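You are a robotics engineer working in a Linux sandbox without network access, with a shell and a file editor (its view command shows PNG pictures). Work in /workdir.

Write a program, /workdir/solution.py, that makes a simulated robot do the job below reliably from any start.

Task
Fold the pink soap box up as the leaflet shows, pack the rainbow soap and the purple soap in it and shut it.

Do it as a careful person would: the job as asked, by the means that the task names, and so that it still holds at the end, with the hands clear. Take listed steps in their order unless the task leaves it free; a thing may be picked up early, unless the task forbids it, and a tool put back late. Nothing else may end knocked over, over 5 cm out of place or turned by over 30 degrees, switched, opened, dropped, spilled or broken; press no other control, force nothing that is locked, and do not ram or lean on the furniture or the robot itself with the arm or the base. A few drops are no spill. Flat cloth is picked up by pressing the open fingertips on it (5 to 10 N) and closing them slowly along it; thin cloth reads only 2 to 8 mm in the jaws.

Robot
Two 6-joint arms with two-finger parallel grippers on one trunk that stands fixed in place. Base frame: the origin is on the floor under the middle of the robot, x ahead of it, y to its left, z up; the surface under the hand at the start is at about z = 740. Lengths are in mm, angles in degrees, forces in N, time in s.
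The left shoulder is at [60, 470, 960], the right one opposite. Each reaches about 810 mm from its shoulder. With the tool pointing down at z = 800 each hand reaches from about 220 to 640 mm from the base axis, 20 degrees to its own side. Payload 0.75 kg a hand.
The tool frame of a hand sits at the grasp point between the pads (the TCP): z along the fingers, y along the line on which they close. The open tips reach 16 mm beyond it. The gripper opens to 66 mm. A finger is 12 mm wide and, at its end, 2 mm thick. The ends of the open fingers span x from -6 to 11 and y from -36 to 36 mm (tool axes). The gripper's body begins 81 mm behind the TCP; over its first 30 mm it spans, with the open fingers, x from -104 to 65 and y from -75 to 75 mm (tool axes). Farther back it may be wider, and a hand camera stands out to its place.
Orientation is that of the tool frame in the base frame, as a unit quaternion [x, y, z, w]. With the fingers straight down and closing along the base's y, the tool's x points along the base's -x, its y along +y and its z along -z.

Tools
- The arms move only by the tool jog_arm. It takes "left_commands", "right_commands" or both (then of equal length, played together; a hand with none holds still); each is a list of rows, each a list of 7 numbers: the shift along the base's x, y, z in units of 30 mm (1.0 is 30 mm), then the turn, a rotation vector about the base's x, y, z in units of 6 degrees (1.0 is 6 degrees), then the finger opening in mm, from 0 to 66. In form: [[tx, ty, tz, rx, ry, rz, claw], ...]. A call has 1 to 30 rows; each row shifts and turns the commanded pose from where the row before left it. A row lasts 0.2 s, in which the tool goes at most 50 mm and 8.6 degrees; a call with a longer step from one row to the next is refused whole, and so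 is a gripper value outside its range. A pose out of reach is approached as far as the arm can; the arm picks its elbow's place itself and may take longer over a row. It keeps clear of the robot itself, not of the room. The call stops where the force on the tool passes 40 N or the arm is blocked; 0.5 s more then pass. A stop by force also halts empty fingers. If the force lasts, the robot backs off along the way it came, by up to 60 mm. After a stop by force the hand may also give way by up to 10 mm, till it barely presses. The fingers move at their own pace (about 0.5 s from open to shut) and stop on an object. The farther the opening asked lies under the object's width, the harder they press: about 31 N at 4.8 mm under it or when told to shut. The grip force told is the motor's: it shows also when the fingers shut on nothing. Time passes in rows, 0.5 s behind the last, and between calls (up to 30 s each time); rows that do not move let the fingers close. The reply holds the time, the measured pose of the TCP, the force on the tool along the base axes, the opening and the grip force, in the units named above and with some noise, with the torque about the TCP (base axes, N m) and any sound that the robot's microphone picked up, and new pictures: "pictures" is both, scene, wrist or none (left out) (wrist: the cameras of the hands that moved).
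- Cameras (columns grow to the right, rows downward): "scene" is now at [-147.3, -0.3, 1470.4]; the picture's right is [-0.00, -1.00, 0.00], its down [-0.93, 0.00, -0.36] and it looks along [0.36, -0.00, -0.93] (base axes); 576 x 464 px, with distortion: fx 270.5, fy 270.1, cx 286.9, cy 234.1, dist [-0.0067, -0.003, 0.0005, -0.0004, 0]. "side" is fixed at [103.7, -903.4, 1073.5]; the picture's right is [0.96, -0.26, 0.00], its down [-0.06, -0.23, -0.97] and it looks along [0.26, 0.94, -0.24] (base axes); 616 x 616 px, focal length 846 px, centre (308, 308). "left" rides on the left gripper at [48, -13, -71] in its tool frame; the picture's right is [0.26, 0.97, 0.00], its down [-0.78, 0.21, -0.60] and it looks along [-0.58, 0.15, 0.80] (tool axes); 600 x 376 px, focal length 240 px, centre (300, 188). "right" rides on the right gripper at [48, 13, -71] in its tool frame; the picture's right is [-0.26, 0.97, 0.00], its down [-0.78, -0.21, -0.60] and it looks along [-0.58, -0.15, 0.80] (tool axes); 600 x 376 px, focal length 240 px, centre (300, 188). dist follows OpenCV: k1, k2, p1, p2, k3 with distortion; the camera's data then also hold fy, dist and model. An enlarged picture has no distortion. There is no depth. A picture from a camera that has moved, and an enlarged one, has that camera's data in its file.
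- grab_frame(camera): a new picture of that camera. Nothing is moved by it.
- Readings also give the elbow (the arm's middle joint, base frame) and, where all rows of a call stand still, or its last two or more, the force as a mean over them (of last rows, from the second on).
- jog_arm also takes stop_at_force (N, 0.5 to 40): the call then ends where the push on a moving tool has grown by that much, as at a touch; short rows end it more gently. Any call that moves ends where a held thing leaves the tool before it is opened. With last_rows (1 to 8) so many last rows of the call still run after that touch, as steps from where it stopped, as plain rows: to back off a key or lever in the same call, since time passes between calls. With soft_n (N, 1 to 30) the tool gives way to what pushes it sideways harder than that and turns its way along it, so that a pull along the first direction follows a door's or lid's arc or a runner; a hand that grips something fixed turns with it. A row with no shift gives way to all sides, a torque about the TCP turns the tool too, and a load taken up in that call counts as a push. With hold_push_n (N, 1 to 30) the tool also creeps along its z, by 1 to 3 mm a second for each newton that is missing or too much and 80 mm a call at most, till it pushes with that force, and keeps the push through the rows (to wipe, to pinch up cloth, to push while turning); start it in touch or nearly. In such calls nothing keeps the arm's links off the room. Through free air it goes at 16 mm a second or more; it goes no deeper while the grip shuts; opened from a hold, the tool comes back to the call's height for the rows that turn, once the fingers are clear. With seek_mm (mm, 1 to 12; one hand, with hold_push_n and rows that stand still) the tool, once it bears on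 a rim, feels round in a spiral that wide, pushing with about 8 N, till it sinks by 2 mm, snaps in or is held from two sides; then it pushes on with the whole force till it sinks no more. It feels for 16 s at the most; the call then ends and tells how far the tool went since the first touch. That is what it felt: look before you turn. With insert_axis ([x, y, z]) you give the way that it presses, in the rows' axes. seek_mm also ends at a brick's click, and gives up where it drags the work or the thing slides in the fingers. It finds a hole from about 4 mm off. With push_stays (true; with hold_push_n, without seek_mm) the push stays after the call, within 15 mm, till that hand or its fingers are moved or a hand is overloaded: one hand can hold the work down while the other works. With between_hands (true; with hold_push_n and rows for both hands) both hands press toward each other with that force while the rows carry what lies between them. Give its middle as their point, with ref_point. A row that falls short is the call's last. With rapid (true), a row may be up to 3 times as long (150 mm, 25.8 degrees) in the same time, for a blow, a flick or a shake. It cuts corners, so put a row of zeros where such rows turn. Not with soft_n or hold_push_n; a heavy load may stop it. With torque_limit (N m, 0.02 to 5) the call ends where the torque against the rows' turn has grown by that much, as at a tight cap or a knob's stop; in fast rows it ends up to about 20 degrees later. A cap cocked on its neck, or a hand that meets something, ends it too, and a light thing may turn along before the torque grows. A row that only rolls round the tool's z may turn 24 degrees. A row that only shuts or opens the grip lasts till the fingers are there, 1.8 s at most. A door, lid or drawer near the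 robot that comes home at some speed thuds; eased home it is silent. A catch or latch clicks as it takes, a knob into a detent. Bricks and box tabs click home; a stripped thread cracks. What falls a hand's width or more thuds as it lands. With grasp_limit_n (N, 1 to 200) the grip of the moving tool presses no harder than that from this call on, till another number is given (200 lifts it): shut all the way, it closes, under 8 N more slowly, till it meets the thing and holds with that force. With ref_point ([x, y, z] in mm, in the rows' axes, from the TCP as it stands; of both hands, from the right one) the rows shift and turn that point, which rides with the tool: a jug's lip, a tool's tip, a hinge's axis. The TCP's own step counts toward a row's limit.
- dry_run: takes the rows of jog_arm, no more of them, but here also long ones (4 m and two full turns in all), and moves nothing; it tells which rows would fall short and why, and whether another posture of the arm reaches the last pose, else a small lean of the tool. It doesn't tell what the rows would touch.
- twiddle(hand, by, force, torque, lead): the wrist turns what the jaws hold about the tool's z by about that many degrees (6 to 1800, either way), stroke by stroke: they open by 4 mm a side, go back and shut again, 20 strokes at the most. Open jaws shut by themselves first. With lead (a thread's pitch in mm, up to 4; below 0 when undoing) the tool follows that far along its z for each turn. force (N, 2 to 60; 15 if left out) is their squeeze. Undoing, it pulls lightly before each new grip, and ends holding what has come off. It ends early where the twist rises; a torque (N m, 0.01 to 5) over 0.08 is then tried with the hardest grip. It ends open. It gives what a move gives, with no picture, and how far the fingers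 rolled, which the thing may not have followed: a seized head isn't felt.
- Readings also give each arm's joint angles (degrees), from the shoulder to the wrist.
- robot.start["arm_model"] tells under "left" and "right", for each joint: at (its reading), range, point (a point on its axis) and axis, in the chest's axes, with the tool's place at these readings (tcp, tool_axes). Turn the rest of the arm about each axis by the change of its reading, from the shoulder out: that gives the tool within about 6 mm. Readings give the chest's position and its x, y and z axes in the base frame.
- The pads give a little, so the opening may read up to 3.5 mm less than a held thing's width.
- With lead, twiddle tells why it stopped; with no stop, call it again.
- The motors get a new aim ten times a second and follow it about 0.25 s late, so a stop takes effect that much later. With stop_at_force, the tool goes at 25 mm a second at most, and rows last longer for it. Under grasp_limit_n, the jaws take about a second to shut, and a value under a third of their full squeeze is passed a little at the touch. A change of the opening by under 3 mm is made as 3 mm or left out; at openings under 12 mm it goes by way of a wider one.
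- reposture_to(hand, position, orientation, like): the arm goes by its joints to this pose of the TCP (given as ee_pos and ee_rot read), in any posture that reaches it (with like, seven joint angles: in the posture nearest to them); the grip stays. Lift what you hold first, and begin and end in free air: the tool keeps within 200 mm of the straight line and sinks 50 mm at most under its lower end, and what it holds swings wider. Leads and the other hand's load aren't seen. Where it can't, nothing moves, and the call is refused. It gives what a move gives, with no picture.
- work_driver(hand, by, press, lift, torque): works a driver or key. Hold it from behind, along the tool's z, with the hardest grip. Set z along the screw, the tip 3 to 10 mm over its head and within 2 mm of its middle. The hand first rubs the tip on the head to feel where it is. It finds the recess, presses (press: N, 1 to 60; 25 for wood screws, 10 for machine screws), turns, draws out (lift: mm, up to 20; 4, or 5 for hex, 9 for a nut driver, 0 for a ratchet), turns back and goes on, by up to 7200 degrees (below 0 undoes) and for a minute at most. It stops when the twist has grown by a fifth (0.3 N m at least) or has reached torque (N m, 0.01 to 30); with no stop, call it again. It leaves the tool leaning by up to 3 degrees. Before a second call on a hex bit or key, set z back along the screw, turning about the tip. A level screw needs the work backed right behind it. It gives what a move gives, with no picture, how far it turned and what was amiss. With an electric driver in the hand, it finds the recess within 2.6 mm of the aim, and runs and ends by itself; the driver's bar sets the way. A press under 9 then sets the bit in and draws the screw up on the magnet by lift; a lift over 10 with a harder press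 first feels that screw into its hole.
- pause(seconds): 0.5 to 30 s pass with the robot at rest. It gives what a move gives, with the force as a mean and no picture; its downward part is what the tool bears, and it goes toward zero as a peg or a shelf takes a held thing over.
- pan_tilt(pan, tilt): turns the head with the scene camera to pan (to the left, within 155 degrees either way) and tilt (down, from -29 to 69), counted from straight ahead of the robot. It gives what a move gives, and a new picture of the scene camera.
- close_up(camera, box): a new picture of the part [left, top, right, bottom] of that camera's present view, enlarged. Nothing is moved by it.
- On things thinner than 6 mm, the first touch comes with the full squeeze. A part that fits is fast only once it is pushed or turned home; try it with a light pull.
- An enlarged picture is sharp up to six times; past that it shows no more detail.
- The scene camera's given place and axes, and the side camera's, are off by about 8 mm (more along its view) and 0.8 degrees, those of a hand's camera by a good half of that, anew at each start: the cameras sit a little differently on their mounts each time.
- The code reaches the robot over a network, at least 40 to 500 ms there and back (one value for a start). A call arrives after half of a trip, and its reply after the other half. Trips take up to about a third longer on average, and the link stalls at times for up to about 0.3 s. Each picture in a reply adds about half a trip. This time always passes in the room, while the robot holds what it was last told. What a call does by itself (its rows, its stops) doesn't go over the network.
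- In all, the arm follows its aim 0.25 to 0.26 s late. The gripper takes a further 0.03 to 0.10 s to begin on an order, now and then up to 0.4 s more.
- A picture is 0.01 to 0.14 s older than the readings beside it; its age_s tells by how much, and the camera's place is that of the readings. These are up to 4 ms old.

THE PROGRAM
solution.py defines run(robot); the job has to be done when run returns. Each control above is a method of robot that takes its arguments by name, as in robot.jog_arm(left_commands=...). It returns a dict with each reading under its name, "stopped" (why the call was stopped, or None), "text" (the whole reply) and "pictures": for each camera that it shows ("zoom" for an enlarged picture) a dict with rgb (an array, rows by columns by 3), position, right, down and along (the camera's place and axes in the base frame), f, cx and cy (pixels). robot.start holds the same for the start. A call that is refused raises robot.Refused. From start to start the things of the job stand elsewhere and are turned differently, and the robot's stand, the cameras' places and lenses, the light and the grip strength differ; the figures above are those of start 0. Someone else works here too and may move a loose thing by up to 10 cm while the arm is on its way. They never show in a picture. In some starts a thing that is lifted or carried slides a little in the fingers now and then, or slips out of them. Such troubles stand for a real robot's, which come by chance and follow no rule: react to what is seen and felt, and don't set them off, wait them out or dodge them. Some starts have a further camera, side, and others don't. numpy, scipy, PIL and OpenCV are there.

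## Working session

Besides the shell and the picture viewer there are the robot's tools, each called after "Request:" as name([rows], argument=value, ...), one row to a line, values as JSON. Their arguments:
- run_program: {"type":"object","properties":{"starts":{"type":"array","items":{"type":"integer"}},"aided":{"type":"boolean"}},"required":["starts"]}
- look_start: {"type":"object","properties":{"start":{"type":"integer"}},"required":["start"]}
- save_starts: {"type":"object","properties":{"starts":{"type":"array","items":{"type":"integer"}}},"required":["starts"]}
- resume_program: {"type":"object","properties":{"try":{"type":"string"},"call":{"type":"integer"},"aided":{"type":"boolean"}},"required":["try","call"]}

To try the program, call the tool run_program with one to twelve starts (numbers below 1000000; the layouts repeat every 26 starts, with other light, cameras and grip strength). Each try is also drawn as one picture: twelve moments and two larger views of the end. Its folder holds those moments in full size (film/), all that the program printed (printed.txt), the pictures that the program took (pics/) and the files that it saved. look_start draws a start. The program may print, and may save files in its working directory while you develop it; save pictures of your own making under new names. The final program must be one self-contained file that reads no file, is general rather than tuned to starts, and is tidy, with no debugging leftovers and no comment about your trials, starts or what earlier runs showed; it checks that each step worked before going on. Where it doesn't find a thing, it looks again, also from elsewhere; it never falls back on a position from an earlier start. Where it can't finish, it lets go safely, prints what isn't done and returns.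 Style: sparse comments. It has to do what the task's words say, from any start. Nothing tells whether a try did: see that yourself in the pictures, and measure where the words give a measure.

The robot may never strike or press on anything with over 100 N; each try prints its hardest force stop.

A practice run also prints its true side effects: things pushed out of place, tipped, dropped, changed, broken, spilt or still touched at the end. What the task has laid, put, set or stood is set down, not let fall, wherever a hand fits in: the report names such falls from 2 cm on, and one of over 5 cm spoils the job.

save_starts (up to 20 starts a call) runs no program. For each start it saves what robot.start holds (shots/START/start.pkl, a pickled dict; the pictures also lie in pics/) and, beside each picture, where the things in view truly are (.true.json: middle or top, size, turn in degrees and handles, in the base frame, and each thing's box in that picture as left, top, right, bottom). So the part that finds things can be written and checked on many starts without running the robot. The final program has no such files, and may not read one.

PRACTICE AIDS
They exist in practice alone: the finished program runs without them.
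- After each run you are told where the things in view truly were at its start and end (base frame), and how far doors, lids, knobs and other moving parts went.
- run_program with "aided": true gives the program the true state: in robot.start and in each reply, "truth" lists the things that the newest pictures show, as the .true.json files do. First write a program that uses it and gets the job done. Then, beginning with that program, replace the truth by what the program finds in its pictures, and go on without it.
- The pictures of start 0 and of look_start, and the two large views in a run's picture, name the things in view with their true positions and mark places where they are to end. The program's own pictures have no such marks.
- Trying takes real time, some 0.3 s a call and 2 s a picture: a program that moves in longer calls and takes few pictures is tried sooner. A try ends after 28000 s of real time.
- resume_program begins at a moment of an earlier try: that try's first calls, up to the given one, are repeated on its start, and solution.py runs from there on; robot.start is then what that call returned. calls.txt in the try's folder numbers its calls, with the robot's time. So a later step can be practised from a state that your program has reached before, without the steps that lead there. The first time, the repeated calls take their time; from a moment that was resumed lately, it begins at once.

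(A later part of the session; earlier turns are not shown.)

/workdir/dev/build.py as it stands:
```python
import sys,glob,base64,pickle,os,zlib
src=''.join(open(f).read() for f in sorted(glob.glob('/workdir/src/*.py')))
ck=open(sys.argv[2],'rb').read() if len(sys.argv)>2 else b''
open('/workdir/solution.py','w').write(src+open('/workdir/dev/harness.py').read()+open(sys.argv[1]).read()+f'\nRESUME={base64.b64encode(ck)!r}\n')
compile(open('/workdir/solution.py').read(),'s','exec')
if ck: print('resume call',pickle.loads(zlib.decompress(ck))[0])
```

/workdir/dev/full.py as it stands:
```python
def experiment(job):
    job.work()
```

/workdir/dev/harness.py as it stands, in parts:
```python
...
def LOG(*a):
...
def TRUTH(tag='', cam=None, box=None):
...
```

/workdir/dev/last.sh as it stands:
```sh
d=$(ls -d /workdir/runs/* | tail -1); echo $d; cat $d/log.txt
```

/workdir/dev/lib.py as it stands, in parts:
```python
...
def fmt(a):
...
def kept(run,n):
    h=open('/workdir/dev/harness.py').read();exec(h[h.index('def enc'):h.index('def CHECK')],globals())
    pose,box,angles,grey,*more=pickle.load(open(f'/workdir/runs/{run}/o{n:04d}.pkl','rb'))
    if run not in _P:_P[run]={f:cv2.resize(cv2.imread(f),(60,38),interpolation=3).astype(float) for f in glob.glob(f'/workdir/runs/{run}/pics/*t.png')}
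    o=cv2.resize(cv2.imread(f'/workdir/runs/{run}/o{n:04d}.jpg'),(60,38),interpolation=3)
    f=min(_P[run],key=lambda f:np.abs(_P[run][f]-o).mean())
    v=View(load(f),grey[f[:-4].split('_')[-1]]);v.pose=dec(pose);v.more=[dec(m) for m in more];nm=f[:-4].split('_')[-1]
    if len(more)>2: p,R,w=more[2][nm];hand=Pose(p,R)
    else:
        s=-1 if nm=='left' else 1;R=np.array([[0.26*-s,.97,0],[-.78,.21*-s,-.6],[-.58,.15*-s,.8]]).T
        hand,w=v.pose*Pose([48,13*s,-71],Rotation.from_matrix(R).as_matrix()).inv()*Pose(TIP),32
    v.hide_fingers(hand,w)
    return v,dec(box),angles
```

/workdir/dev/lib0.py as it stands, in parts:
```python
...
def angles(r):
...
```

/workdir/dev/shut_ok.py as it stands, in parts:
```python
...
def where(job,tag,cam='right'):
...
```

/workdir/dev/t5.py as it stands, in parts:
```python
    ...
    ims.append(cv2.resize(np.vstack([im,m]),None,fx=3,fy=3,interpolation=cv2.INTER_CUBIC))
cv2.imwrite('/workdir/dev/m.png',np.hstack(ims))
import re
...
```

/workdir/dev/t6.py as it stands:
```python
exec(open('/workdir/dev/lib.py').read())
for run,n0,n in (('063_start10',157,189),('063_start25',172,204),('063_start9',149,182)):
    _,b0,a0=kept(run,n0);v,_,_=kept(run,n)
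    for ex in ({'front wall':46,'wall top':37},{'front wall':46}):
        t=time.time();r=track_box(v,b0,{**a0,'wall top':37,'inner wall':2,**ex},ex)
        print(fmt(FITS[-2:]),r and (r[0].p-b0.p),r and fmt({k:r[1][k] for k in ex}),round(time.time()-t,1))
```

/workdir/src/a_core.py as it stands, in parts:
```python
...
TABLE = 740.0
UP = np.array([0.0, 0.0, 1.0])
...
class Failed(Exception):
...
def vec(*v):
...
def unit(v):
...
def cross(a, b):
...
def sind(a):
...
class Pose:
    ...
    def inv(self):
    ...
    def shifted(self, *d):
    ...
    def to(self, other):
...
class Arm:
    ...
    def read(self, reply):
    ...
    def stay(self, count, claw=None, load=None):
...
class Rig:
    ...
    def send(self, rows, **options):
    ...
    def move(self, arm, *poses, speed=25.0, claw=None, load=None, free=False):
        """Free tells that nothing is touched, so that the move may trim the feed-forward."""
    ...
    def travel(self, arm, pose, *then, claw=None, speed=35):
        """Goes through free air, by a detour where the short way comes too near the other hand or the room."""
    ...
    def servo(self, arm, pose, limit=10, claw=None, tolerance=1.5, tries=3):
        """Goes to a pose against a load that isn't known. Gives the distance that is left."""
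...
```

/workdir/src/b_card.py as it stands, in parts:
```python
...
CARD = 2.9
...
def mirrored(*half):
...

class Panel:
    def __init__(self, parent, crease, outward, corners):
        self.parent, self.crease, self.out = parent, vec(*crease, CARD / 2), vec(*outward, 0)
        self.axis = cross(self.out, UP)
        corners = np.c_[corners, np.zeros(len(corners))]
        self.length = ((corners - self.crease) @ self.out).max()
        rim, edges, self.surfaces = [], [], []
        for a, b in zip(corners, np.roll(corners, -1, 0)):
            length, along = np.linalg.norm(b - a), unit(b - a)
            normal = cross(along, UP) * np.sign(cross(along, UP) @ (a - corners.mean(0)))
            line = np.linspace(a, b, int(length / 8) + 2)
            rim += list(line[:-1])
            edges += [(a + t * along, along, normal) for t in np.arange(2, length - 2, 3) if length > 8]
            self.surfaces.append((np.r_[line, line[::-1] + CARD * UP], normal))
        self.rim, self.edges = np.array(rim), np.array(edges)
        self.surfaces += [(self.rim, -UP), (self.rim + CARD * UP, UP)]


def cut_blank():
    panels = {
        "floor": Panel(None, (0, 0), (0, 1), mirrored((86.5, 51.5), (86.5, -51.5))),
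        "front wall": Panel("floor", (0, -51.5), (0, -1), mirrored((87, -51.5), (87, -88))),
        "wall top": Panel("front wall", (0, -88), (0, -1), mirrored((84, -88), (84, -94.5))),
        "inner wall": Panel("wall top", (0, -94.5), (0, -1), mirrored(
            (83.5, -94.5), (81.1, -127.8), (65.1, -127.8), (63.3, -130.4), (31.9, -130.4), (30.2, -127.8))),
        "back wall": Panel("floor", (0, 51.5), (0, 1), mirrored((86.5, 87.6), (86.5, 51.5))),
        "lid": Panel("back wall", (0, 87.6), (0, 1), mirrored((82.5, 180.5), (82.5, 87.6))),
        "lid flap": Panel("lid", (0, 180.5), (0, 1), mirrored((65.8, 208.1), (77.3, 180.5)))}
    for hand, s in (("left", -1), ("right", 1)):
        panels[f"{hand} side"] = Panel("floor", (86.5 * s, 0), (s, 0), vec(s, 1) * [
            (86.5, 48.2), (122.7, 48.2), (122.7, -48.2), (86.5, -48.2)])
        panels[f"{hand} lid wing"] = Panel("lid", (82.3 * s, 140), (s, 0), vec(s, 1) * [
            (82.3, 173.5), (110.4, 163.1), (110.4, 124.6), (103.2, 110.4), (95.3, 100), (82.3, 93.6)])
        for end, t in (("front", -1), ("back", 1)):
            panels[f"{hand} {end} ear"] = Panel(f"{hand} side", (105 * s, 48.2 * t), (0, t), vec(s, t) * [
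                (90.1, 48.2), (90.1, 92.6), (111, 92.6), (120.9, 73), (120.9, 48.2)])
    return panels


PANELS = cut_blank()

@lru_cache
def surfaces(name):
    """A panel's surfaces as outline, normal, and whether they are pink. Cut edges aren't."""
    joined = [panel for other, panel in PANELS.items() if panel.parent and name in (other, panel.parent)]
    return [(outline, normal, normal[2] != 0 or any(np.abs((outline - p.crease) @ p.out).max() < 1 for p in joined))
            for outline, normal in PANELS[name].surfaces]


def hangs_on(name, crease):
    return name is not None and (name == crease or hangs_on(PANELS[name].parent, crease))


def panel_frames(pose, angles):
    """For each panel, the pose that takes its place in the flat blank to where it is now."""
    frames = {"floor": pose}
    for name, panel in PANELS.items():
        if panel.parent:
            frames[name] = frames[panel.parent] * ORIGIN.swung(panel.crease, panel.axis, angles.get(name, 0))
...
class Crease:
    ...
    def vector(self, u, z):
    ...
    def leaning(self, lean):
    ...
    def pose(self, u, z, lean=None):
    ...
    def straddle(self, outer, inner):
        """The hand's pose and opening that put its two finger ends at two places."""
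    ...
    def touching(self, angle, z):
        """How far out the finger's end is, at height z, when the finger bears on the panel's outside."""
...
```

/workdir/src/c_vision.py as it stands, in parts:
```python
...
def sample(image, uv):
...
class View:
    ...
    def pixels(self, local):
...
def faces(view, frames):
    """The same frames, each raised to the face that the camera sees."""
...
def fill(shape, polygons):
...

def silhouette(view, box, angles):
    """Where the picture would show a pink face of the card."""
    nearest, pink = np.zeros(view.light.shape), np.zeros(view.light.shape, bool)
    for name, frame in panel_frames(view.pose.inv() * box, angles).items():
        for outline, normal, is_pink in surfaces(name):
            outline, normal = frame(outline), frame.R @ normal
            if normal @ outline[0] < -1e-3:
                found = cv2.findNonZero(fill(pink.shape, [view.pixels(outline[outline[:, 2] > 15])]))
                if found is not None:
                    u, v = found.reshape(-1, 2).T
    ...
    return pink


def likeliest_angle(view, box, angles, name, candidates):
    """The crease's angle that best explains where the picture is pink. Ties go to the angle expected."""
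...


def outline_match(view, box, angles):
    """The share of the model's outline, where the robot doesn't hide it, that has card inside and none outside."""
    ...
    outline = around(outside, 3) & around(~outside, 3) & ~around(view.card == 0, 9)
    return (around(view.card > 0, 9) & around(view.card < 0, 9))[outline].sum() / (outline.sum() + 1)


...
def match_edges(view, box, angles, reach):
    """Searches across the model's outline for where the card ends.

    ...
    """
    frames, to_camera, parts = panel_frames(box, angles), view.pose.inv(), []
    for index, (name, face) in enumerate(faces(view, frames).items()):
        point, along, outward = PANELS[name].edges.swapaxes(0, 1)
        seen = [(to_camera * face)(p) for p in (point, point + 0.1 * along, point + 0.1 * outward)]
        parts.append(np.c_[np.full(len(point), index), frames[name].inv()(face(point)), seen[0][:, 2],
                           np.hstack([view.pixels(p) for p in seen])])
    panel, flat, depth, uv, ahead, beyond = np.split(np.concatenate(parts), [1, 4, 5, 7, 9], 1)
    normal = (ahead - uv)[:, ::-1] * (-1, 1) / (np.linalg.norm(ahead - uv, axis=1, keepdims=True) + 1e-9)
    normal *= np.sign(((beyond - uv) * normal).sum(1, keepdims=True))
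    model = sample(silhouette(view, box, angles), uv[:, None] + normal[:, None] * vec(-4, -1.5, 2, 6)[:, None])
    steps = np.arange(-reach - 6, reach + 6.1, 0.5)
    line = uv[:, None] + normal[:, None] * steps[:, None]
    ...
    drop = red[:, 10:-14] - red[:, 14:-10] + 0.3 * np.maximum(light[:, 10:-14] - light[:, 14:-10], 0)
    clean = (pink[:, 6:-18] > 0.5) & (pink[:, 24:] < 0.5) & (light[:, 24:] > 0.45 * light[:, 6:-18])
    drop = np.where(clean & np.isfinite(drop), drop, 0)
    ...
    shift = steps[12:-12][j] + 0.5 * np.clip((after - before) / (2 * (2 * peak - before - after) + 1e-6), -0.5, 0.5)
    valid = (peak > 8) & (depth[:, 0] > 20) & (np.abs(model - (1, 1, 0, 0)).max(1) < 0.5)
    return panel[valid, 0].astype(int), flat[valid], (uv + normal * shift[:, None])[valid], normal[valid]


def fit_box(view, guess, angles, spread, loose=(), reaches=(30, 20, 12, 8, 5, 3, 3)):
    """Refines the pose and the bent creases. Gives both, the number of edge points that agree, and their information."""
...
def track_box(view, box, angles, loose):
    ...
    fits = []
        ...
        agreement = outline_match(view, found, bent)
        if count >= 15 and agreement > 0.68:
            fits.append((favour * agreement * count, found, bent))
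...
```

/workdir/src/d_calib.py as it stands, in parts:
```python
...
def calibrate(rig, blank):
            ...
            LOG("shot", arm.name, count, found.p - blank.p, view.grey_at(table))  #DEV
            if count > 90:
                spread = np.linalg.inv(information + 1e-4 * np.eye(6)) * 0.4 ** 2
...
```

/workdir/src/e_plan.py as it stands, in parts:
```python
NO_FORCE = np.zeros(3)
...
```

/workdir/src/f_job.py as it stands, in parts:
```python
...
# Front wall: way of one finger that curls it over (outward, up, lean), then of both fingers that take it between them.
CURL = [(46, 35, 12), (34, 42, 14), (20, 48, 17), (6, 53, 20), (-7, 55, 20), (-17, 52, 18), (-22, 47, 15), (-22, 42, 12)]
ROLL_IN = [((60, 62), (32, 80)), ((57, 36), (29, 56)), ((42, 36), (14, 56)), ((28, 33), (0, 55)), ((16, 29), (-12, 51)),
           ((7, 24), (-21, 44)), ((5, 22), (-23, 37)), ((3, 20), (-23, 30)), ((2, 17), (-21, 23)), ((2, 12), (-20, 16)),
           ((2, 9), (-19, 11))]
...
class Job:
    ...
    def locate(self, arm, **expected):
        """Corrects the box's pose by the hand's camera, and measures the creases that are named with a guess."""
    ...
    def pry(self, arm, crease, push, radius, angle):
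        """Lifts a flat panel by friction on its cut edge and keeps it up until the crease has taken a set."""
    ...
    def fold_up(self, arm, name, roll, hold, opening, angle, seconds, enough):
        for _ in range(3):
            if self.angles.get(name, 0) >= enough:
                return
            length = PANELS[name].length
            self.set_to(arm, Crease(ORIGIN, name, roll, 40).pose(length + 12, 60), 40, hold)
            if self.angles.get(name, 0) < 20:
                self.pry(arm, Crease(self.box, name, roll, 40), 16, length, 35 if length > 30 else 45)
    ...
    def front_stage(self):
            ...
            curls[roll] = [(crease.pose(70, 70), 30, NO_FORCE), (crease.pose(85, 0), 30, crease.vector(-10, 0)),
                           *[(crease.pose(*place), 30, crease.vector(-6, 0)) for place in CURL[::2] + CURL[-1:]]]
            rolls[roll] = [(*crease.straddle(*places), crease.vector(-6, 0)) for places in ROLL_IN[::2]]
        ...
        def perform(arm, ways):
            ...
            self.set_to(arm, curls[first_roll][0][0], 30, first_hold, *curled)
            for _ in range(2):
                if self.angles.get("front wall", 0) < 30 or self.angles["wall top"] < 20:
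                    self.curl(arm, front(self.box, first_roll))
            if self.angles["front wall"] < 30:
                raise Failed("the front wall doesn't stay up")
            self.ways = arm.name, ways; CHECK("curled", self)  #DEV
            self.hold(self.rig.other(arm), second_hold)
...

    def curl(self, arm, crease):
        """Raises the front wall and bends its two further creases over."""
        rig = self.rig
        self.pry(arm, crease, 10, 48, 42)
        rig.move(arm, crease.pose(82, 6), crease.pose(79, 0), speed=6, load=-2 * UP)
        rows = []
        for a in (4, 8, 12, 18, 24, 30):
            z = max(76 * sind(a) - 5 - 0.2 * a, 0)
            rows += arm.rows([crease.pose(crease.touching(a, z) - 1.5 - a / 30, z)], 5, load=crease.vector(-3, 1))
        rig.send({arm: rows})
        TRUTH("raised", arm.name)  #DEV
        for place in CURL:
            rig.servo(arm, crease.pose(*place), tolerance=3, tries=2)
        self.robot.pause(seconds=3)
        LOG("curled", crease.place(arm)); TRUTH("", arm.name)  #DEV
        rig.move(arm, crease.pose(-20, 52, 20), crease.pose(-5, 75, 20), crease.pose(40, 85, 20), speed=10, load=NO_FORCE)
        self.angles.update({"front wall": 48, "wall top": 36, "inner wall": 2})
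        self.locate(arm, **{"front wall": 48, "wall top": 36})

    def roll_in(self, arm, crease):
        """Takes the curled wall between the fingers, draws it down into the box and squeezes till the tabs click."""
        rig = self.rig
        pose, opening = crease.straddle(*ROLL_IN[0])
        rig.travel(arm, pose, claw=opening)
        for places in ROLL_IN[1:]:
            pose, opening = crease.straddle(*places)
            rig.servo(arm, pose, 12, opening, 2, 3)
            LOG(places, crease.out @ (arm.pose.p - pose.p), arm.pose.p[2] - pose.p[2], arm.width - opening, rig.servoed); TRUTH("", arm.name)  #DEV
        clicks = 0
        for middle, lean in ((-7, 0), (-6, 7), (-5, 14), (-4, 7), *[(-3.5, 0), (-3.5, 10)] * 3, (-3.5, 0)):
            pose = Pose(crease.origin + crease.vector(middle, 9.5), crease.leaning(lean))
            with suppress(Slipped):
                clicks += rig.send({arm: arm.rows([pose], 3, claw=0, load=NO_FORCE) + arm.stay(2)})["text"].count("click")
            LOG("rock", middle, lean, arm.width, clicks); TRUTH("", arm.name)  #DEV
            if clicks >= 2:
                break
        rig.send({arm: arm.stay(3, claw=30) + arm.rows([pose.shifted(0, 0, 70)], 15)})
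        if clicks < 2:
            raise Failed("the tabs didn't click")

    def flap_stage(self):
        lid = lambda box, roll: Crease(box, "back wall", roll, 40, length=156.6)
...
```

```bash
cd /workdir; sh dev/last.sh | cut -c1-200
```

```text
/workdir/runs/066_start10
#203 [[5 22] [-23 37]] u,z [-11.1  34.3] lean 28.7 w 31.5 |  {WT:57.5 IW:33.1 FW:93.3 LFE:111 RFE:109 RS:80.6}
#207 [[3 20] [-23 30]] u,z [-12.1  35.2] lean 22.0 w 27.9 |  {WT:58.8 IW:36.9 LS:82.4 RS:82.1}
#211 [[2 17] [-21 23]] u,z [-11.6  34.3] lean 15.8 w 25.2 |  {WT:59.8 IW:43.4 FW:91.7 LFE:109 RFE:107 LS:84.5 RS:84.0}
#213 STOP stopped in row 5 (left hand): the held thing left the tool; the commanded pose is now the measured one
#215 STOP stopped in row 3 (left hand): the held thing left the tool; the commanded pose is now the measured one
#215 [[2 12] [-20 16]] u,z [-11.1  18.6] lean 11.1 w 23.1 |  {IW:89.1 FW:87.0 WT:65.0 BW:2.5 LFE:89.1 RFE:89.1 LS:86.8 RS:86.8} at [424.  72. 178.   3.]
#217 STOP stopped in row 2 (left hand): the held thing left the tool; the commanded pose is now the measured one
#219 [[2 9] [-19 11]] u,z [-10.8  17.4] lean 6.1 w 21.4 |  {IW:90.9 WT:63.0 BW:0.10} at [424.  71. 178.   0.]
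#220 == rolled t 497 real 67
#221 [-9 0 0] u,z [-8.2  6.4] lean -0.34 w 25.0 |  {IW:90.0 WT:61.0 LS:85.6 RS:85.6} at [422.  75. 179.   0.]
#223 [-8 0 0] u,z [-6.7  4.7] lean -0.40 w 8.4 |  {FW:90.3 IW:115 WT:64.7 LS:87.0 RS:87.0} at [421.  69. 179.   0.]
#225 [-6 8 0] u,z [-4.9  4.4] lean 7.2 w 9.2 |  {IW:116 WT:63.4 BW:-2.2 LID:1.1} at [419.  72. 179.   1.]
#227 [-5 16 0] u,z [-4.   4.2] lean 15.0 w 12.6 |  {IW:114 WT:61.0 BW:-6.5 LID:3.8} at [418.  74. 179.   2.]
#229 [-4 5 0] u,z [-1.4  4.1] lean 4.4 w 8.6 |  {WT:65.3 BW:-3.0 LID:0.80} at [420.  75. 179.   1.]
#231 [-3.5 -8 0] u,z [-4.1  8.3] lean -7.7 w 8.6 |  {BW:2.2} at [422.  71. 178.   2.]
#233 [-3.5 10 0] u,z [-0.8  4. ] lean 9.1 w 9.4 |  {IW:118 WT:61.6 BW:-5.0 LID:2.1} at [419.  76. 179.   2.]
#235 [-3.5 -10 0] u,z [-4.9  8.8] lean -9.6 w 8.8 |  {IW:116 WT:64.2 BW:2.4 LID:0.70} at [423.  70. 178.   2.]
#237 [-3.5 10 0] u,z [-1.3  3.8] lean 9.0 w 9.4 |  {IW:118 WT:61.2 BW:-4.5 LID:1.6} at [419.  75. 179.   2.]
#239 [-3.5 -10 0] u,z [-4.8  8.8] lean -9.5 w 8.8 |  {IW:116 WT:63.3 BW:2.3 LID:0.60} at [423.  70. 178.   2.]
#240 end t 525 real 128
```

```bash
cd /workdir; cat > dev/t4.py <<'E'
exec(open('/workdir/dev/lib.py').read())
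ims=[]
for a in sys.argv[1:]:
    run,n=a.split('/');view,box,angles=kept(run,int(n))
    around = lambda mask, size: cv2.dilate(mask.astype(np.uint8), np.ones((size, size))) > 0
    outside = around(~around(silhouette(view, box, angles), 5), 5)
    outline = around(outside, 3) & around(~outside, 3) & ~around(view.card == 0, 9)
    good=around(view.card > 0, 9) & around(view.card < 0, 9)
    im=view.rgb[...,::-1].copy();im[outline&good]=(0,255,0);im[outline&~good]=(255,0,0)
    cv2.putText(im,f'{a[4:]} {outline_match(view,box,angles):.2f}',(3,15),0,.5,(0,255,255))
    ims.append(np.vstack([im,view.rgb[...,::-1]]))
cv2.imwrite('/workdir/dev/m.png',np.hstack(ims))
E
python3 dev/t4.py 064_start25/255 064_start25/260 064_start25/264
```

```text
Traceback (most recent call last):
  File "/workdir/dev/t4.py", line 4, in <module>
    run,n=a.split('/');view,box,angles=kept(run,int(n))
                                       ~~~~^^^^^^^^^^^^
  File "<string>", line 39, in kept
  File "<string>", line 13, in dec
  File "<string>", line 9, in dec
ValueError: The truth value of an array with more than one element is ambiguous. Use a.any() or a.all()
```

View /workdir/dev/m.png

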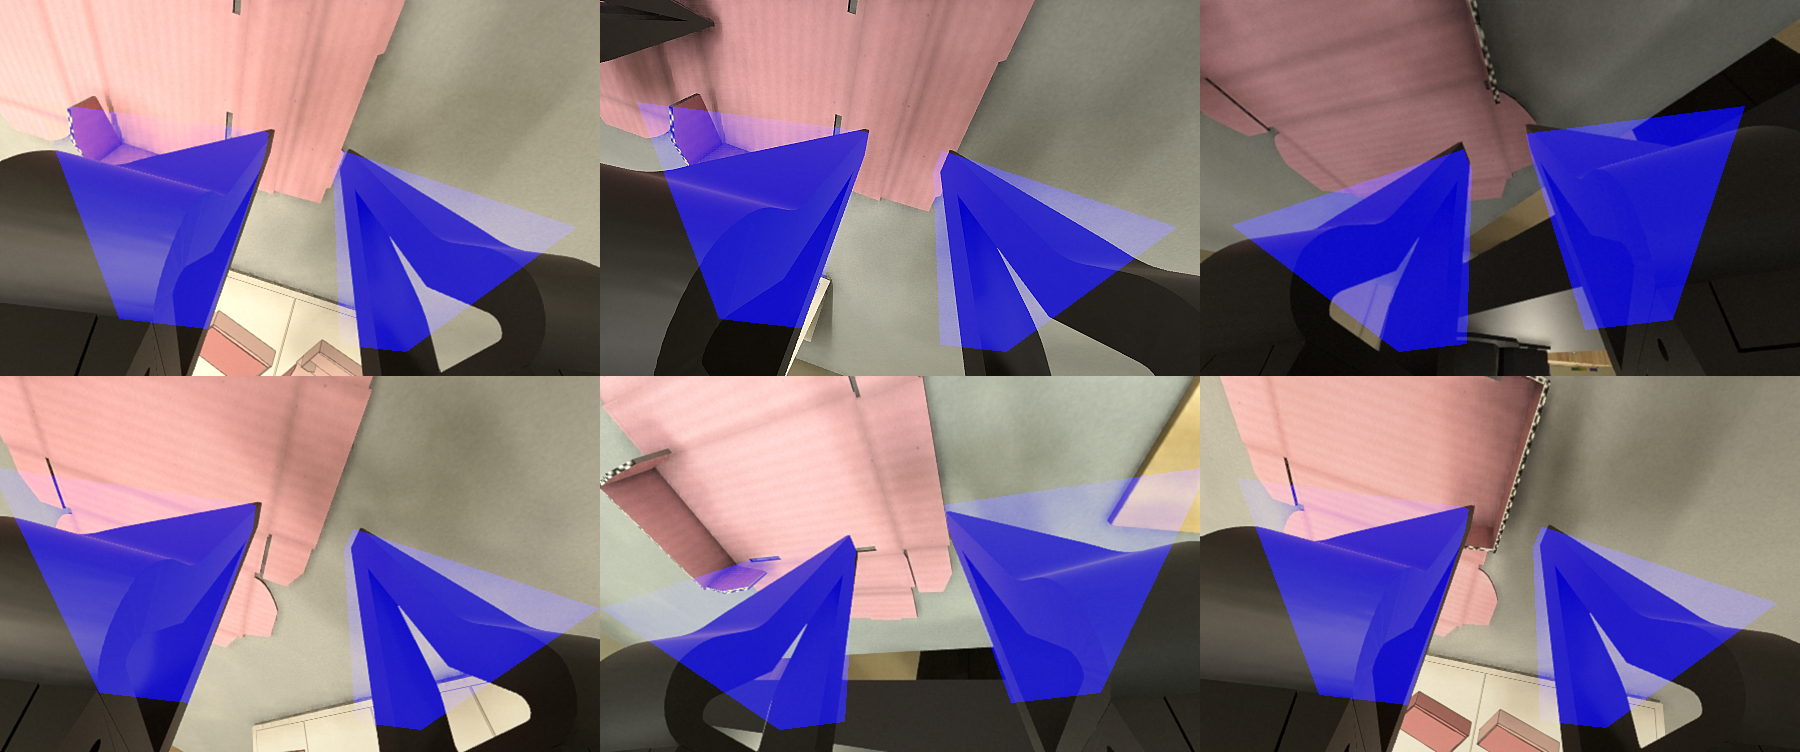

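```bash
cd /workdir; sed -i 's/v.more=\[dec(m) for m in more\]/v.more=[dec(m) for m in more[:2]]/' dev/lib.py; python3 dev/t4.py 064_start25/255 064_start25/260 064_start25/264 && echo ok
```

```text
ok
```

View /workdir/dev/m.png

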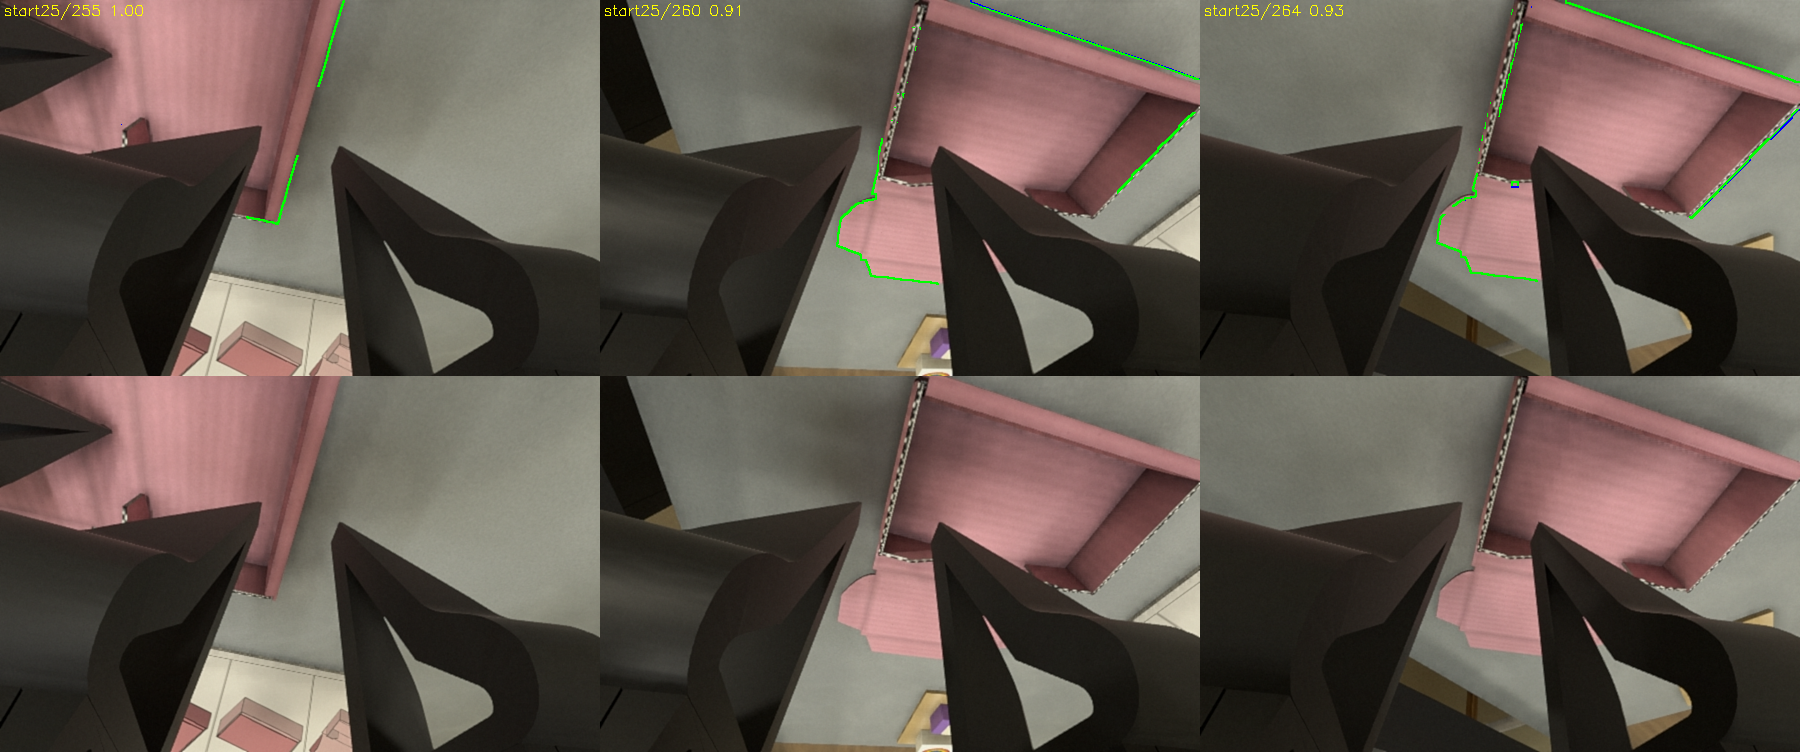

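```bash
cd /workdir; cat > dev/t7.py <<'E'
exec(open('/workdir/dev/lib.py').read())
ims=[]
for a in sys.argv[1:]:
    run,n=a.split('/');view,box,angles=kept(run,int(n))
    b,f,c,_=fit_box(view,box,angles,vec(5,5,1.5,.4,.4,1.5),(),(10,7,5,3,3))
    print(c,outline_match(view,b,f),box.to(b)*(1,1,1,57,57,57),fmt({k:f[k]-angles[k] for k in f}))
    im=cv2.resize(view.rgb[...,::-1],None,fx=2,fy=2,interpolation=cv2.INTER_CUBIC)
    s=cv2.resize(silhouette(view,b,f).astype(np.uint8),None,fx=2,fy=2,interpolation=0)
    im[(cv2.dilate(s,np.ones((2,2)))-s)>0]=(0,255,0)
    for p in match_edges(view,b,f,5)[2]: cv2.circle(im,tuple(int(x) for x in p*2+.5),2,(255,0,0),-1)
    ims.append(im[:600,400:])
cv2.imwrite('/workdir/dev/m.png',np.hstack(ims))
E
python3 dev/t7.py 064_start25/260 064_start25/264
```

```text
140 0.67 [ 0.  -0.1 -0.2 -0.1 -0.1 -0. ] {front wall:-1.2 wall top:-0.53 inner wall:-0.53 left side:-0.13 left front ear:0.00 left back ear:-0.16 right side:0.16 right front ear:0.00 right back ear:0.00}
144 0.649390243902439 [-0.2  1.4 -1.2 -0.1  0.2 -0.2] {front wall:-2.5 wall top:-0.18 inner wall:-0.17 left side:2.0 left front ear:0.00 left back ear:0.00 right side:0.59 right front ear:0.00 right back ear:0.00}
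```

View /workdir/dev/m.png

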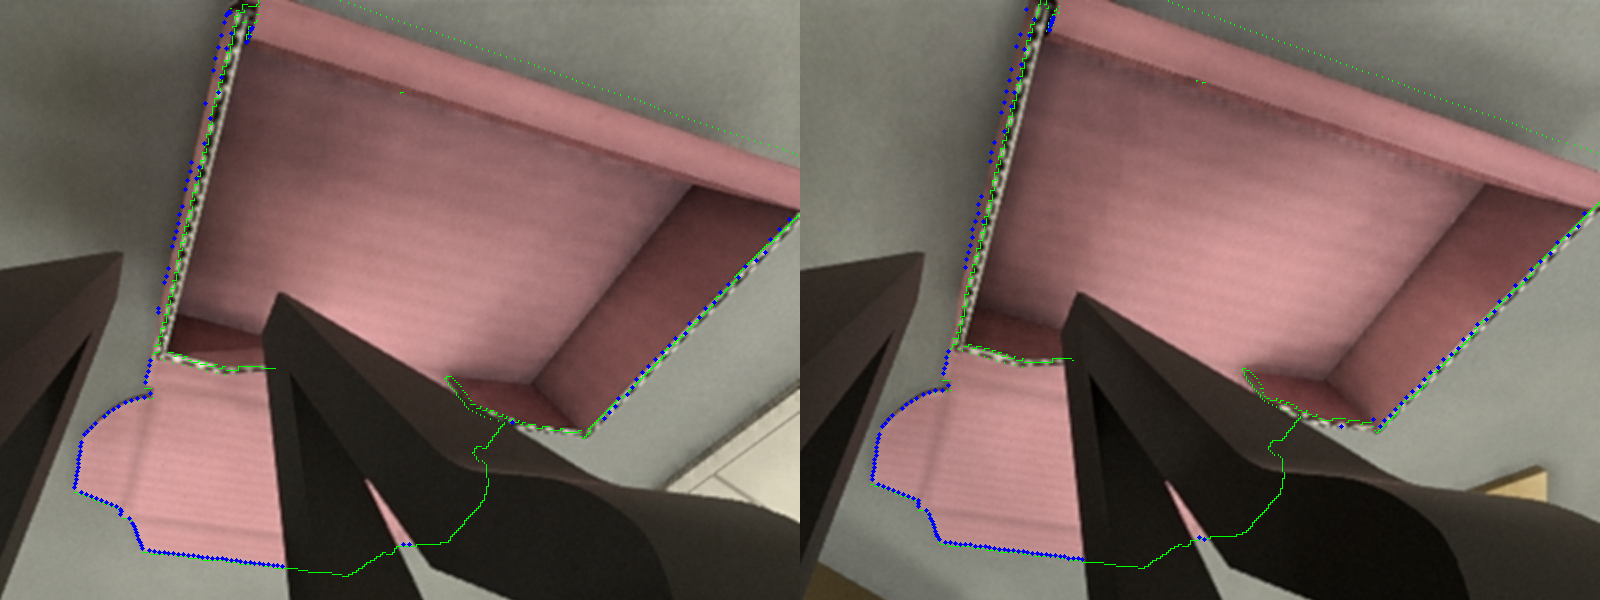

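```bash
cd /workdir; python3 - <<'E'
p='src/b_card.py'; s=open(p).read()
s=s.replace("edges += [(a + t * along, along, normal) for t in np.arange(2, length - 2, 3) if length > 8]",
"edges += [(a + t * along + z * UP, along, normal) for t in np.arange(2, length - 2, 3) for z in (0, CARD) if length > 8]")
open(p,'w').write(s)
p='src/c_vision.py'; s=open(p).read()
s=s.replace('''    frames, to_camera, parts = panel_frames(box, angles), view.pose.inv(), []
    for index, (name, face) in enumerate(faces(view, frames).items()):
        point, along, outward = PANELS[name].edges.swapaxes(0, 1)
        seen = [(to_camera * face)(p) for p in (point, point + 0.1 * along, point + 0.1 * outward)]
        parts.append(np.c_[np.full(len(point), index), frames[name].inv()(face(point)), seen[0][:, 2],
                           np.hstack([view.pixels(p) for p in seen])])
    panel, flat, depth, uv, ahead, beyond = np.split(np.concatenate(parts), [1, 4, 5, 7, 9], 1)
    normal = (ahead - uv)[:, ::-1] * (-1, 1) / (np.linalg.norm(ahead - uv, axis=1, keepdims=True) + 1e-9)
    normal *= np.sign(((beyond - uv) * normal).sum(1, keepdims=True))
    model = sample(silhouette(view, box, angles), uv[:, None] + normal[:, None] * vec(-4, -1.5, 2, 6)[:, None])
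''','''    parts = []
    for index, (name, frame) in enumerate(panel_frames(view.pose.inv() * box, angles).items()):
        point, along = PANELS[name].edges.swapaxes(0, 1)
        parts.append(np.c_[np.full(len(point), index), point, frame(point)[:, 2],
                           view.pixels(frame(point)), view.pixels(frame(point + 0.1 * along))])
    panel, flat, depth, uv, ahead = np.split(np.concatenate(parts), [1, 4, 5, 7], 1)
    normal = (ahead - uv)[:, ::-1] * (-1, 1) / (np.linalg.norm(ahead - uv, axis=1, keepdims=True) + 1e-9)
    pink = silhouette(view, box, angles)
    across = lambda *steps: sample(pink, uv[:, None] + normal[:, None] * vec(*steps)[:, None])
    normal *= np.where(across(2) > 0.5, -1, 1)
    clear = (np.abs(across(-4, -1, 1.5, 6) - (1, 1, 0, 0)).max(1) < 0.5) & (depth[:, 0] > 20)
    if not clear.any():
        return [], [], [], []
    panel, flat, uv, normal = panel[clear, 0].astype(int), flat[clear], uv[clear], normal[clear]
''')
s=s.replace('''    valid = (peak > 8) & (depth[:, 0] > 20) & (np.abs(model - (1, 1, 0, 0)).max(1) < 0.5)
    return panel[valid, 0].astype(int), flat[valid], (uv + normal * shift[:, None])[valid], normal[valid]''',
'''    return [column[peak > 8] for column in (panel, flat, uv + normal * shift[:, None], normal)]''')
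s=s.replace("(around(view.card > 0, 9) & around(view.card < 0, 9))[outline]","(around(view.card > 0, 11) & around(view.card < 0, 11))[outline]")
open(p,'w').write(s)
p='src/b_card.py'; s=open(p).read()
s=s.replace("z * UP, along, normal) for t","z * UP, along) for t")
open(p,'w').write(s)
E
python3 dev/t7.py 064_start25/260 064_start25/264; python3 dev/t6.py; python3 dev/t3.py 064_start25 064_start3 064_start9
```

```text
218 0.9993838570548367 [ 0.  -0.2 -0.2 -0.  -0.  -0. ] {front wall:2.7 wall top:0.28 inner wall:0.31 left side:-0.13 left front ear:0.00 left back ear:0.00 right side:0.18 right front ear:0.00 right back ear:0.00}
216 0.9994158878504673 [-1.4  0.3 -1.8 -0.1  0.  -0.2] {front wall:-0.11 wall top:0.24 inner wall:0.29 left side:1.2 left front ear:0.00 left back ear:-0.17 right side:0.87 right front ear:0.00 right back ear:0.00}
[[294 0.95] [289 0.96]] [-1.   0.7  2.8] {front wall:63.7 wall top:18.8} 0.8
[[233 0.95] [239 0.96]] [-0.6  0.3  2.4] {front wall:63.1} 0.5
[[283 0.98] [165 0.97]] [ 1.9 -3.3 -0.9] {front wall:45.6 wall top:38.7} 0.9
[[279 0.98] [291 0.98]] [ 1.7 -3.  -0.7] {front wall:46.1} 0.5
[[332 0.95] [191 0.85]] [ 1.6 -3.8 -0.1] {front wall:48.9 wall top:34.4} 0.7
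[[324 0.95] [320 0.96]] [ 1.7 -3.9 -0.1] {front wall:48.7} 0.5
start25 138 40 4.4 [[0 0.03] [36 1.00]]
start25 151 10 2.4 [[125 0.97] [124 1.00]]
start25 163 6 2.6 [[170 0.97] [173 0.99]]
start25 163 10 2.8 [[167 0.97] [198 0.99]]
start25 167 10 4.0 [[181 0.95] [146 0.95]]
start25 260 20 2.6 [[271 1.00] [262 1.00]]
start25 264 20 3.1 [[98 0.36] [318 1.00]]
start3 55 20 2.1 [[179 1.00] [168 1.00]]
start3 141 10 2.1 [[242 1.00] [244 1.00]]
start3 141 20 2.1 [[107 0.85] [239 1.00]]
start3 149 20 2.0 [[144 1.00] [139 1.00]]
start3 205 20 2.9 [[221 0.99] [290 0.94]]
start9 208 20 2.1 [[247 1.00] [285 0.98]]
[95.6 98.1 99.7 99.9]
{3: Counter({'ok': 58}), 6: Counter({'ok': 57, 'off': 1}), 10: Counter({'ok': 54, 'off': 4}), 20: Counter({'ok': 49, 'off': 7, 'none': 2}), 40: Counter({'ok': 31, 'none': 26, 'off': 1}), 80: Counter({'none': 57, 'ok': 1})}
```

```bash
cd /workdir; python3 - <<'E'
p='src/b_card.py'; s=open(p).read()
a=s.index('class Panel:'); b=s.index('def cut_blank')
s=s[:a]+'''def traced(corners, spacing=4):
    return np.concatenate([np.linspace(a, b, int(np.linalg.norm(b - a) / spacing) + 2)[:-1]
                           for a, b in zip(corners, np.roll(corners, -1, 0))])


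class Panel:
    def __init__(self, parent, crease, outward, corners):
        self.parent, self.crease, self.out = parent, vec(*crease, CARD / 2), vec(*outward, 0)
        self.axis = cross(self.out, UP)
        self.corners = np.c_[corners, np.zeros(len(corners))]
        self.length = ((self.corners - self.crease) @ self.out).max()
        self.rim = traced(self.corners, 8)


'''+s[b:]
a=s.index('@lru_cache\ndef surfaces'); b=s.index('def hangs_on')
s=s[:a]+'''@lru_cache
def surfaces(name):
    """A panel's surfaces as outline, normal and kind."""
    corners = PANELS[name].corners
    joined = [panel for other, panel in PANELS.items() if panel.parent and name in (other, panel.parent)]
    found = [(corners, -UP, "pink"), (corners + CARD * UP, UP, "pink")]
    for a, b in zip(corners, np.roll(corners, -1, 0)):
        normal, strip = cross(unit(b - a), UP), np.array([a, b, b + CARD * UP, a + CARD * UP])
        bent = any(np.abs((strip - panel.crease) @ panel.out).max() < 1 for panel in joined)
        found.append((strip, normal * np.sign(normal @ (a - corners.mean(0))), "pink" if bent else "cut"))
    if name == "floor":
        slot = np.c_[mirrored((18.2, -46), (18.2, -41.8)), np.full(4, CARD + 0.05)]
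        found += [(slot + (x, 0, 0), UP, "slot") for x in (-47.5, 47.5)]
    return [(traced(outline), normal, kind) for outline, normal, kind in found]


'''+s[b:]
open(p,'w').write(s)
p='src/c_vision.py'; s=open(p).read()
a=s.index('def silhouette'); b=s.index('def likeliest_angle')
s=s[:a]+'''def facing(view, box, angles):
    """The surfaces that are turned toward the camera, each with its panel and that panel's frame as the camera has it."""
    return [(index, frame, outline, normal, kind)
            for index, (name, frame) in enumerate(panel_frames(view.pose.inv() * box, angles).items())
            for outline, normal, kind in surfaces(name) if frame.R @ normal @ frame(outline[0]) < -1e-3]


def silhouette(view, box, angles):
    """Where the picture would be pink."""
    nearest, pink = np.zeros(view.light.shape), np.zeros(view.light.shape, bool)
    for _, frame, outline, normal, kind in facing(view, box, angles):
        outline, normal = frame(outline), frame.R @ normal
        found = cv2.findNonZero(fill(pink.shape, [view.pixels(outline[outline[:, 2] > 15])]))
        if found is not None:
            u, v = found.reshape(-1, 2).T
            nearness = ((np.c_[u, v] - view.centre) @ normal[:2] / view.f + normal[2]) / (normal @ outline[0])
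            front = nearness > nearest[v, u]
            nearest[v[front], u[front]], pink[v[front], u[front]] = nearness[front], kind == "pink"
    return pink


'''+s[b:]
a=s.index('    parts = []\n    for index'); b=s.index('    panel, flat, depth, uv, ahead')
s=s[:a]+'''    parts = []
    for index, frame, outline, _, kind in facing(view, box, angles):
        if kind != "cut":
            ahead = np.roll(outline, -1, 0)
            point = (outline + ahead) / 2
            parts.append(np.c_[np.full(len(point), index), point, frame(point)[:, 2],
                               view.pixels(frame(point)), view.pixels(frame(ahead))])
'''+s[b:]
s=s.replace("across(-4, -1, 1.5, 6)","across(-4, -1, 1.5, 5)")
s=s.replace("clean = (pink[:, 6:-18] > 0.5) & (pink[:, 24:] < 0.5) & (light[:, 24:] > 0.45 * light[:, 6:-18])","clean = (pink[:, 6:-18] > 0.5) & (pink[:, 20:-4] < 0.5) & (light[:, 20:-4] > 0.45 * light[:, 6:-18])")
open(p,'w').write(s)
E
python3 dev/t7.py 064_start25/260 064_start25/264; python3 dev/t6.py; python3 dev/t3.py 064_start25 064_start3 064_start9; grep -h shot runs/064_start3/log.txt | cut -c1-60 | head -16
```

```text
174 0.9993894993894994 [ 0.  -0.5 -0.2 -0.  -0.1 -0.1] {front wall:2.2 wall top:0.33 inner wall:0.42 left side:-0.34 left front ear:0.00 left back ear:-0.34 right side:0.70 right front ear:-0.02 right back ear:0.00}
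169 0.9994279176201373 [-1.2  0.4 -1.8 -0.1  0.1 -0.3] {front wall:0.21 wall top:0.36 inner wall:0.41 left side:1.1 left front ear:0.00 left back ear:-0.20 right side:1.2 right front ear:0.00 right back ear:0.00}
[[274 0.96] [281 0.96]] [0.1 0.6 3.3] {front wall:63.1 wall top:19.7} 1.6
[[158 0.97] [189 0.97]] [ 0.5 -0.2  2.6] {front wall:62.2} 1.0
[[266 0.98] [108 0.90]] [ 1.3 -1.8 -0.6] {front wall:48.4 wall top:36.0} 1.5
[[266 0.98] [138 0.90]] [ 1.4 -1.9 -0.7] {front wall:48.3} 1.0
[[258 0.96] [127 0.44]] [ 1.2 -2.4  0.5] {front wall:51.7 wall top:30.0} 1.6
[[299 0.96] [298 0.96]] [ 1.5 -2.8  0. ] {front wall:50.8} 1.0
start25 50 40 3.3 [[0 0.04] [48 0.98]]
start25 98 40 2.2 [[0 0.06] [82 1.00]]
start25 98 80 9.2 [[0 0.00] [44 0.94]]
start25 172 40 6.6 [[0 0.02] [15 0.69]]
start9 44 20 2.1 [[99 1.00] [101 1.00]]
start9 86 40 16.4 [[7 0.20] [43 0.70]]
[91.  97.6 99.7 99.9]
{3: Counter({'ok': 58}), 6: Counter({'ok': 58}), 10: Counter({'ok': 58}), 20: Counter({'ok': 54, 'none': 3, 'off': 1}), 40: Counter({'none': 35, 'ok': 19, 'off': 2, 'BAD': 2}), 80: Counter({'none': 57, 'BAD': 1})}
#7 shot left 170 [ 1.8 25.9 -5.9] [180.5 173.6 157.3]
#9 shot left 186 [-0.7 15.  -2.8] [175.3 167.8 151. ]
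#11 shot left 165 [-1.4 16.5 -4.4] [176.5 165.  137.6]
#13 shot left 173 [-0.6 20.3 -6.1] [191.6 182.7 164.4]
#15 shot left 186 [ 6.8 29.8 -2.7] [160.9 153.5 136.8]
#17 shot left 175 [10.6 23.6 -1.6] [180.6 170.2 140.5]
#20 shot left 228 [3.9 8.6 2.5] [147.6 141.6 127.4]
#23 shot left 166 [-0.3 26.3 -5.6] [177.9 169.9 151.9]
#27 shot right 182 [ 2.3  7.9 -3.3] [158.3 158.4 144.8]
#29 shot right 191 [-4.2 16.  -7.6] [150.2 150.  136.6]
#31 shot right 158 [-12.2  16.   -6.8] [157.1 157.4 143.9]
#33 shot right 172 [ 0.8  9.4 -6.5] [147.4 147.5 134.7]
#35 shot right 194 [ 2.2 11.8  1.6] [148.3 148.  133. ]
#37 shot right 168 [ 7.3 13.3  3.8] [161.6 161.8 147.1]
#39 shot right 163 [-1.6  8.9 -3. ] [139.8 139.3 125.8]
```

```bash
cd /workdir; python3 - <<'E'
p='src/c_vision.py'; s=open(p).read()
s=s.replace("if count >= 15 and agreement > 0.68:","if count >= 15 and agreement > 0.75 and np.linalg.norm(found.p - box.p) < 30:")
open(p,'w').write(s)
p='src/d_calib.py'; s=open(p).read()
s=s.replace("if count > 90:","if count > 70:")
open(p,'w').write(s)
p='src/f_job.py'; s=open(p).read()
a=s.index('CURL = ['); b=s.index('ROLL_IN = ')
s=s[:a]+'''CURL = [(50, 36, 12), (38, 45, 14), (24, 53, 17), (9, 58, 20), (-6, 58, 20), (-16, 53, 18), (-20, 47, 15), (-13, 42, 14), (-4, 39, 14)]
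'''+s[b:]
s=s.replace("ROLL_IN = [((60, 62), (32, 80)), ((57, 36), (29, 56)), ((42, 36), (14, 56)), ((28, 33), (0, 55)),",
            "ROLL_IN = [((60, 62), (32, 80)), ((57, 37), (29, 58)), ((42, 36), (14, 57)), ((28, 33), (0, 55)),")
s=s.replace("for place in CURL[::2] + CURL[-1:]]]","for place in CURL[::2]]]")
s=s.replace('''            for _ in range(2):
                if self.angles.get("front wall", 0) < 30 or self.angles["wall top"] < 20:
                    self.curl(arm, front(self.box, first_roll))
            if self.angles["front wall"] < 30:
                raise Failed("the front wall doesn't stay up")
''','''            for _ in range(3):
                if self.angles.get("front wall", 0) < 25 or self.angles["wall top"] < 40:
                    self.curl(arm, front(self.box, first_roll))
            if self.angles["front wall"] < 25:
                raise Failed("the front wall doesn't stay up")
''')
a=s.index('    def curl('); b=s.index('    def flap_stage')
s=s[:a]+'''    def curl(self, arm, crease):
        """Raises the front wall, then bends its top over and draws it back, so that the top crease takes a good set."""
        rig, way = self.rig, [(42, 58, 20), *CURL[3:]]
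        if self.angles.get("front wall", 0) < 25:
            if self.angles.get("front wall", 0) + self.angles.get("wall top", 0) < 20:
                self.pry(arm, crease, 10, 48, 47)
            rig.move(arm, crease.pose(82, 6), crease.pose(79, 0), speed=6, load=-2 * UP)
            rows, way = [], CURL
            for a in (4, 8, 12, 18, 24, 30):
                z = max(76 * sind(a) - 5 - 0.15 * a, 0)
                rows += arm.rows([crease.pose(crease.touching(a, z) - 1.5 - a / 30, z)], 5, load=crease.vector(-3, 1))
            rig.send({arm: rows})
            TRUTH("raised", arm.name)  #DEV
        for place in way:
            rig.servo(arm, crease.pose(*place), 14, tolerance=3, tries=2)
            if place[0] < 0: LOG(place, crease.place(arm)); TRUTH("", arm.name)  #DEV
        self.robot.pause(seconds=3)
        rig.move(arm, crease.pose(-4, 56, 20), crease.pose(8, 78, 20), crease.pose(40, 85, 20), speed=10, load=NO_FORCE)
        self.angles["inner wall"] = 6
        self.locate(arm, **{"front wall": 48, "wall top": 52})

    def roll_in(self, arm, crease):
        """Takes the curled wall between the fingers, draws it down into the box and squeezes till the tabs click."""
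        rig = self.rig
        pose, opening = crease.straddle(*ROLL_IN[0])
        rig.travel(arm, pose, claw=opening)
        for places in ROLL_IN[1:]:
            pose, opening = crease.straddle(*places)
            rig.servo(arm, pose, 12, opening, 2, 3)
            LOG(places, crease.out @ (arm.pose.p - pose.p), arm.pose.p[2] - pose.p[2], arm.width - opening, rig.servoed); TRUTH("", arm.name)  #DEV
        clicks = 0
        for middle, lean, opening in [(-9, 0, 24), (-7, 0, 0), (-5, 15, 0), (-4, 0, 0), (-5, 15, 0), (-4, -6, 0)] * 2:
            pose = Pose(crease.origin + crease.vector(middle, 9), crease.leaning(lean))
            with suppress(Slipped):
                clicks += rig.send({arm: arm.rows([pose], 3, opening, -14 * UP) + arm.stay(2)})["text"].count("click")
            LOG("rock", middle, lean, arm.pose.p[2] - TABLE, arm.width, clicks); TRUTH("", arm.name)  #DEV
            if clicks >= 2:
                break
        upright = Pose(crease.origin + crease.vector(-4, 9), crease.leaning(0))
        rig.send({arm: arm.rows([upright], 6, load=NO_FORCE) + arm.stay(3, claw=30) + arm.rows([upright.shifted(0, 0, 70)], 15)})
        if clicks < 2:
            raise Failed("the tabs didn't click")

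'''+s[b:]
open(p,'w').write(s)
E
python3 dev/build.py dev/full.py
```

```text
(no output)
```

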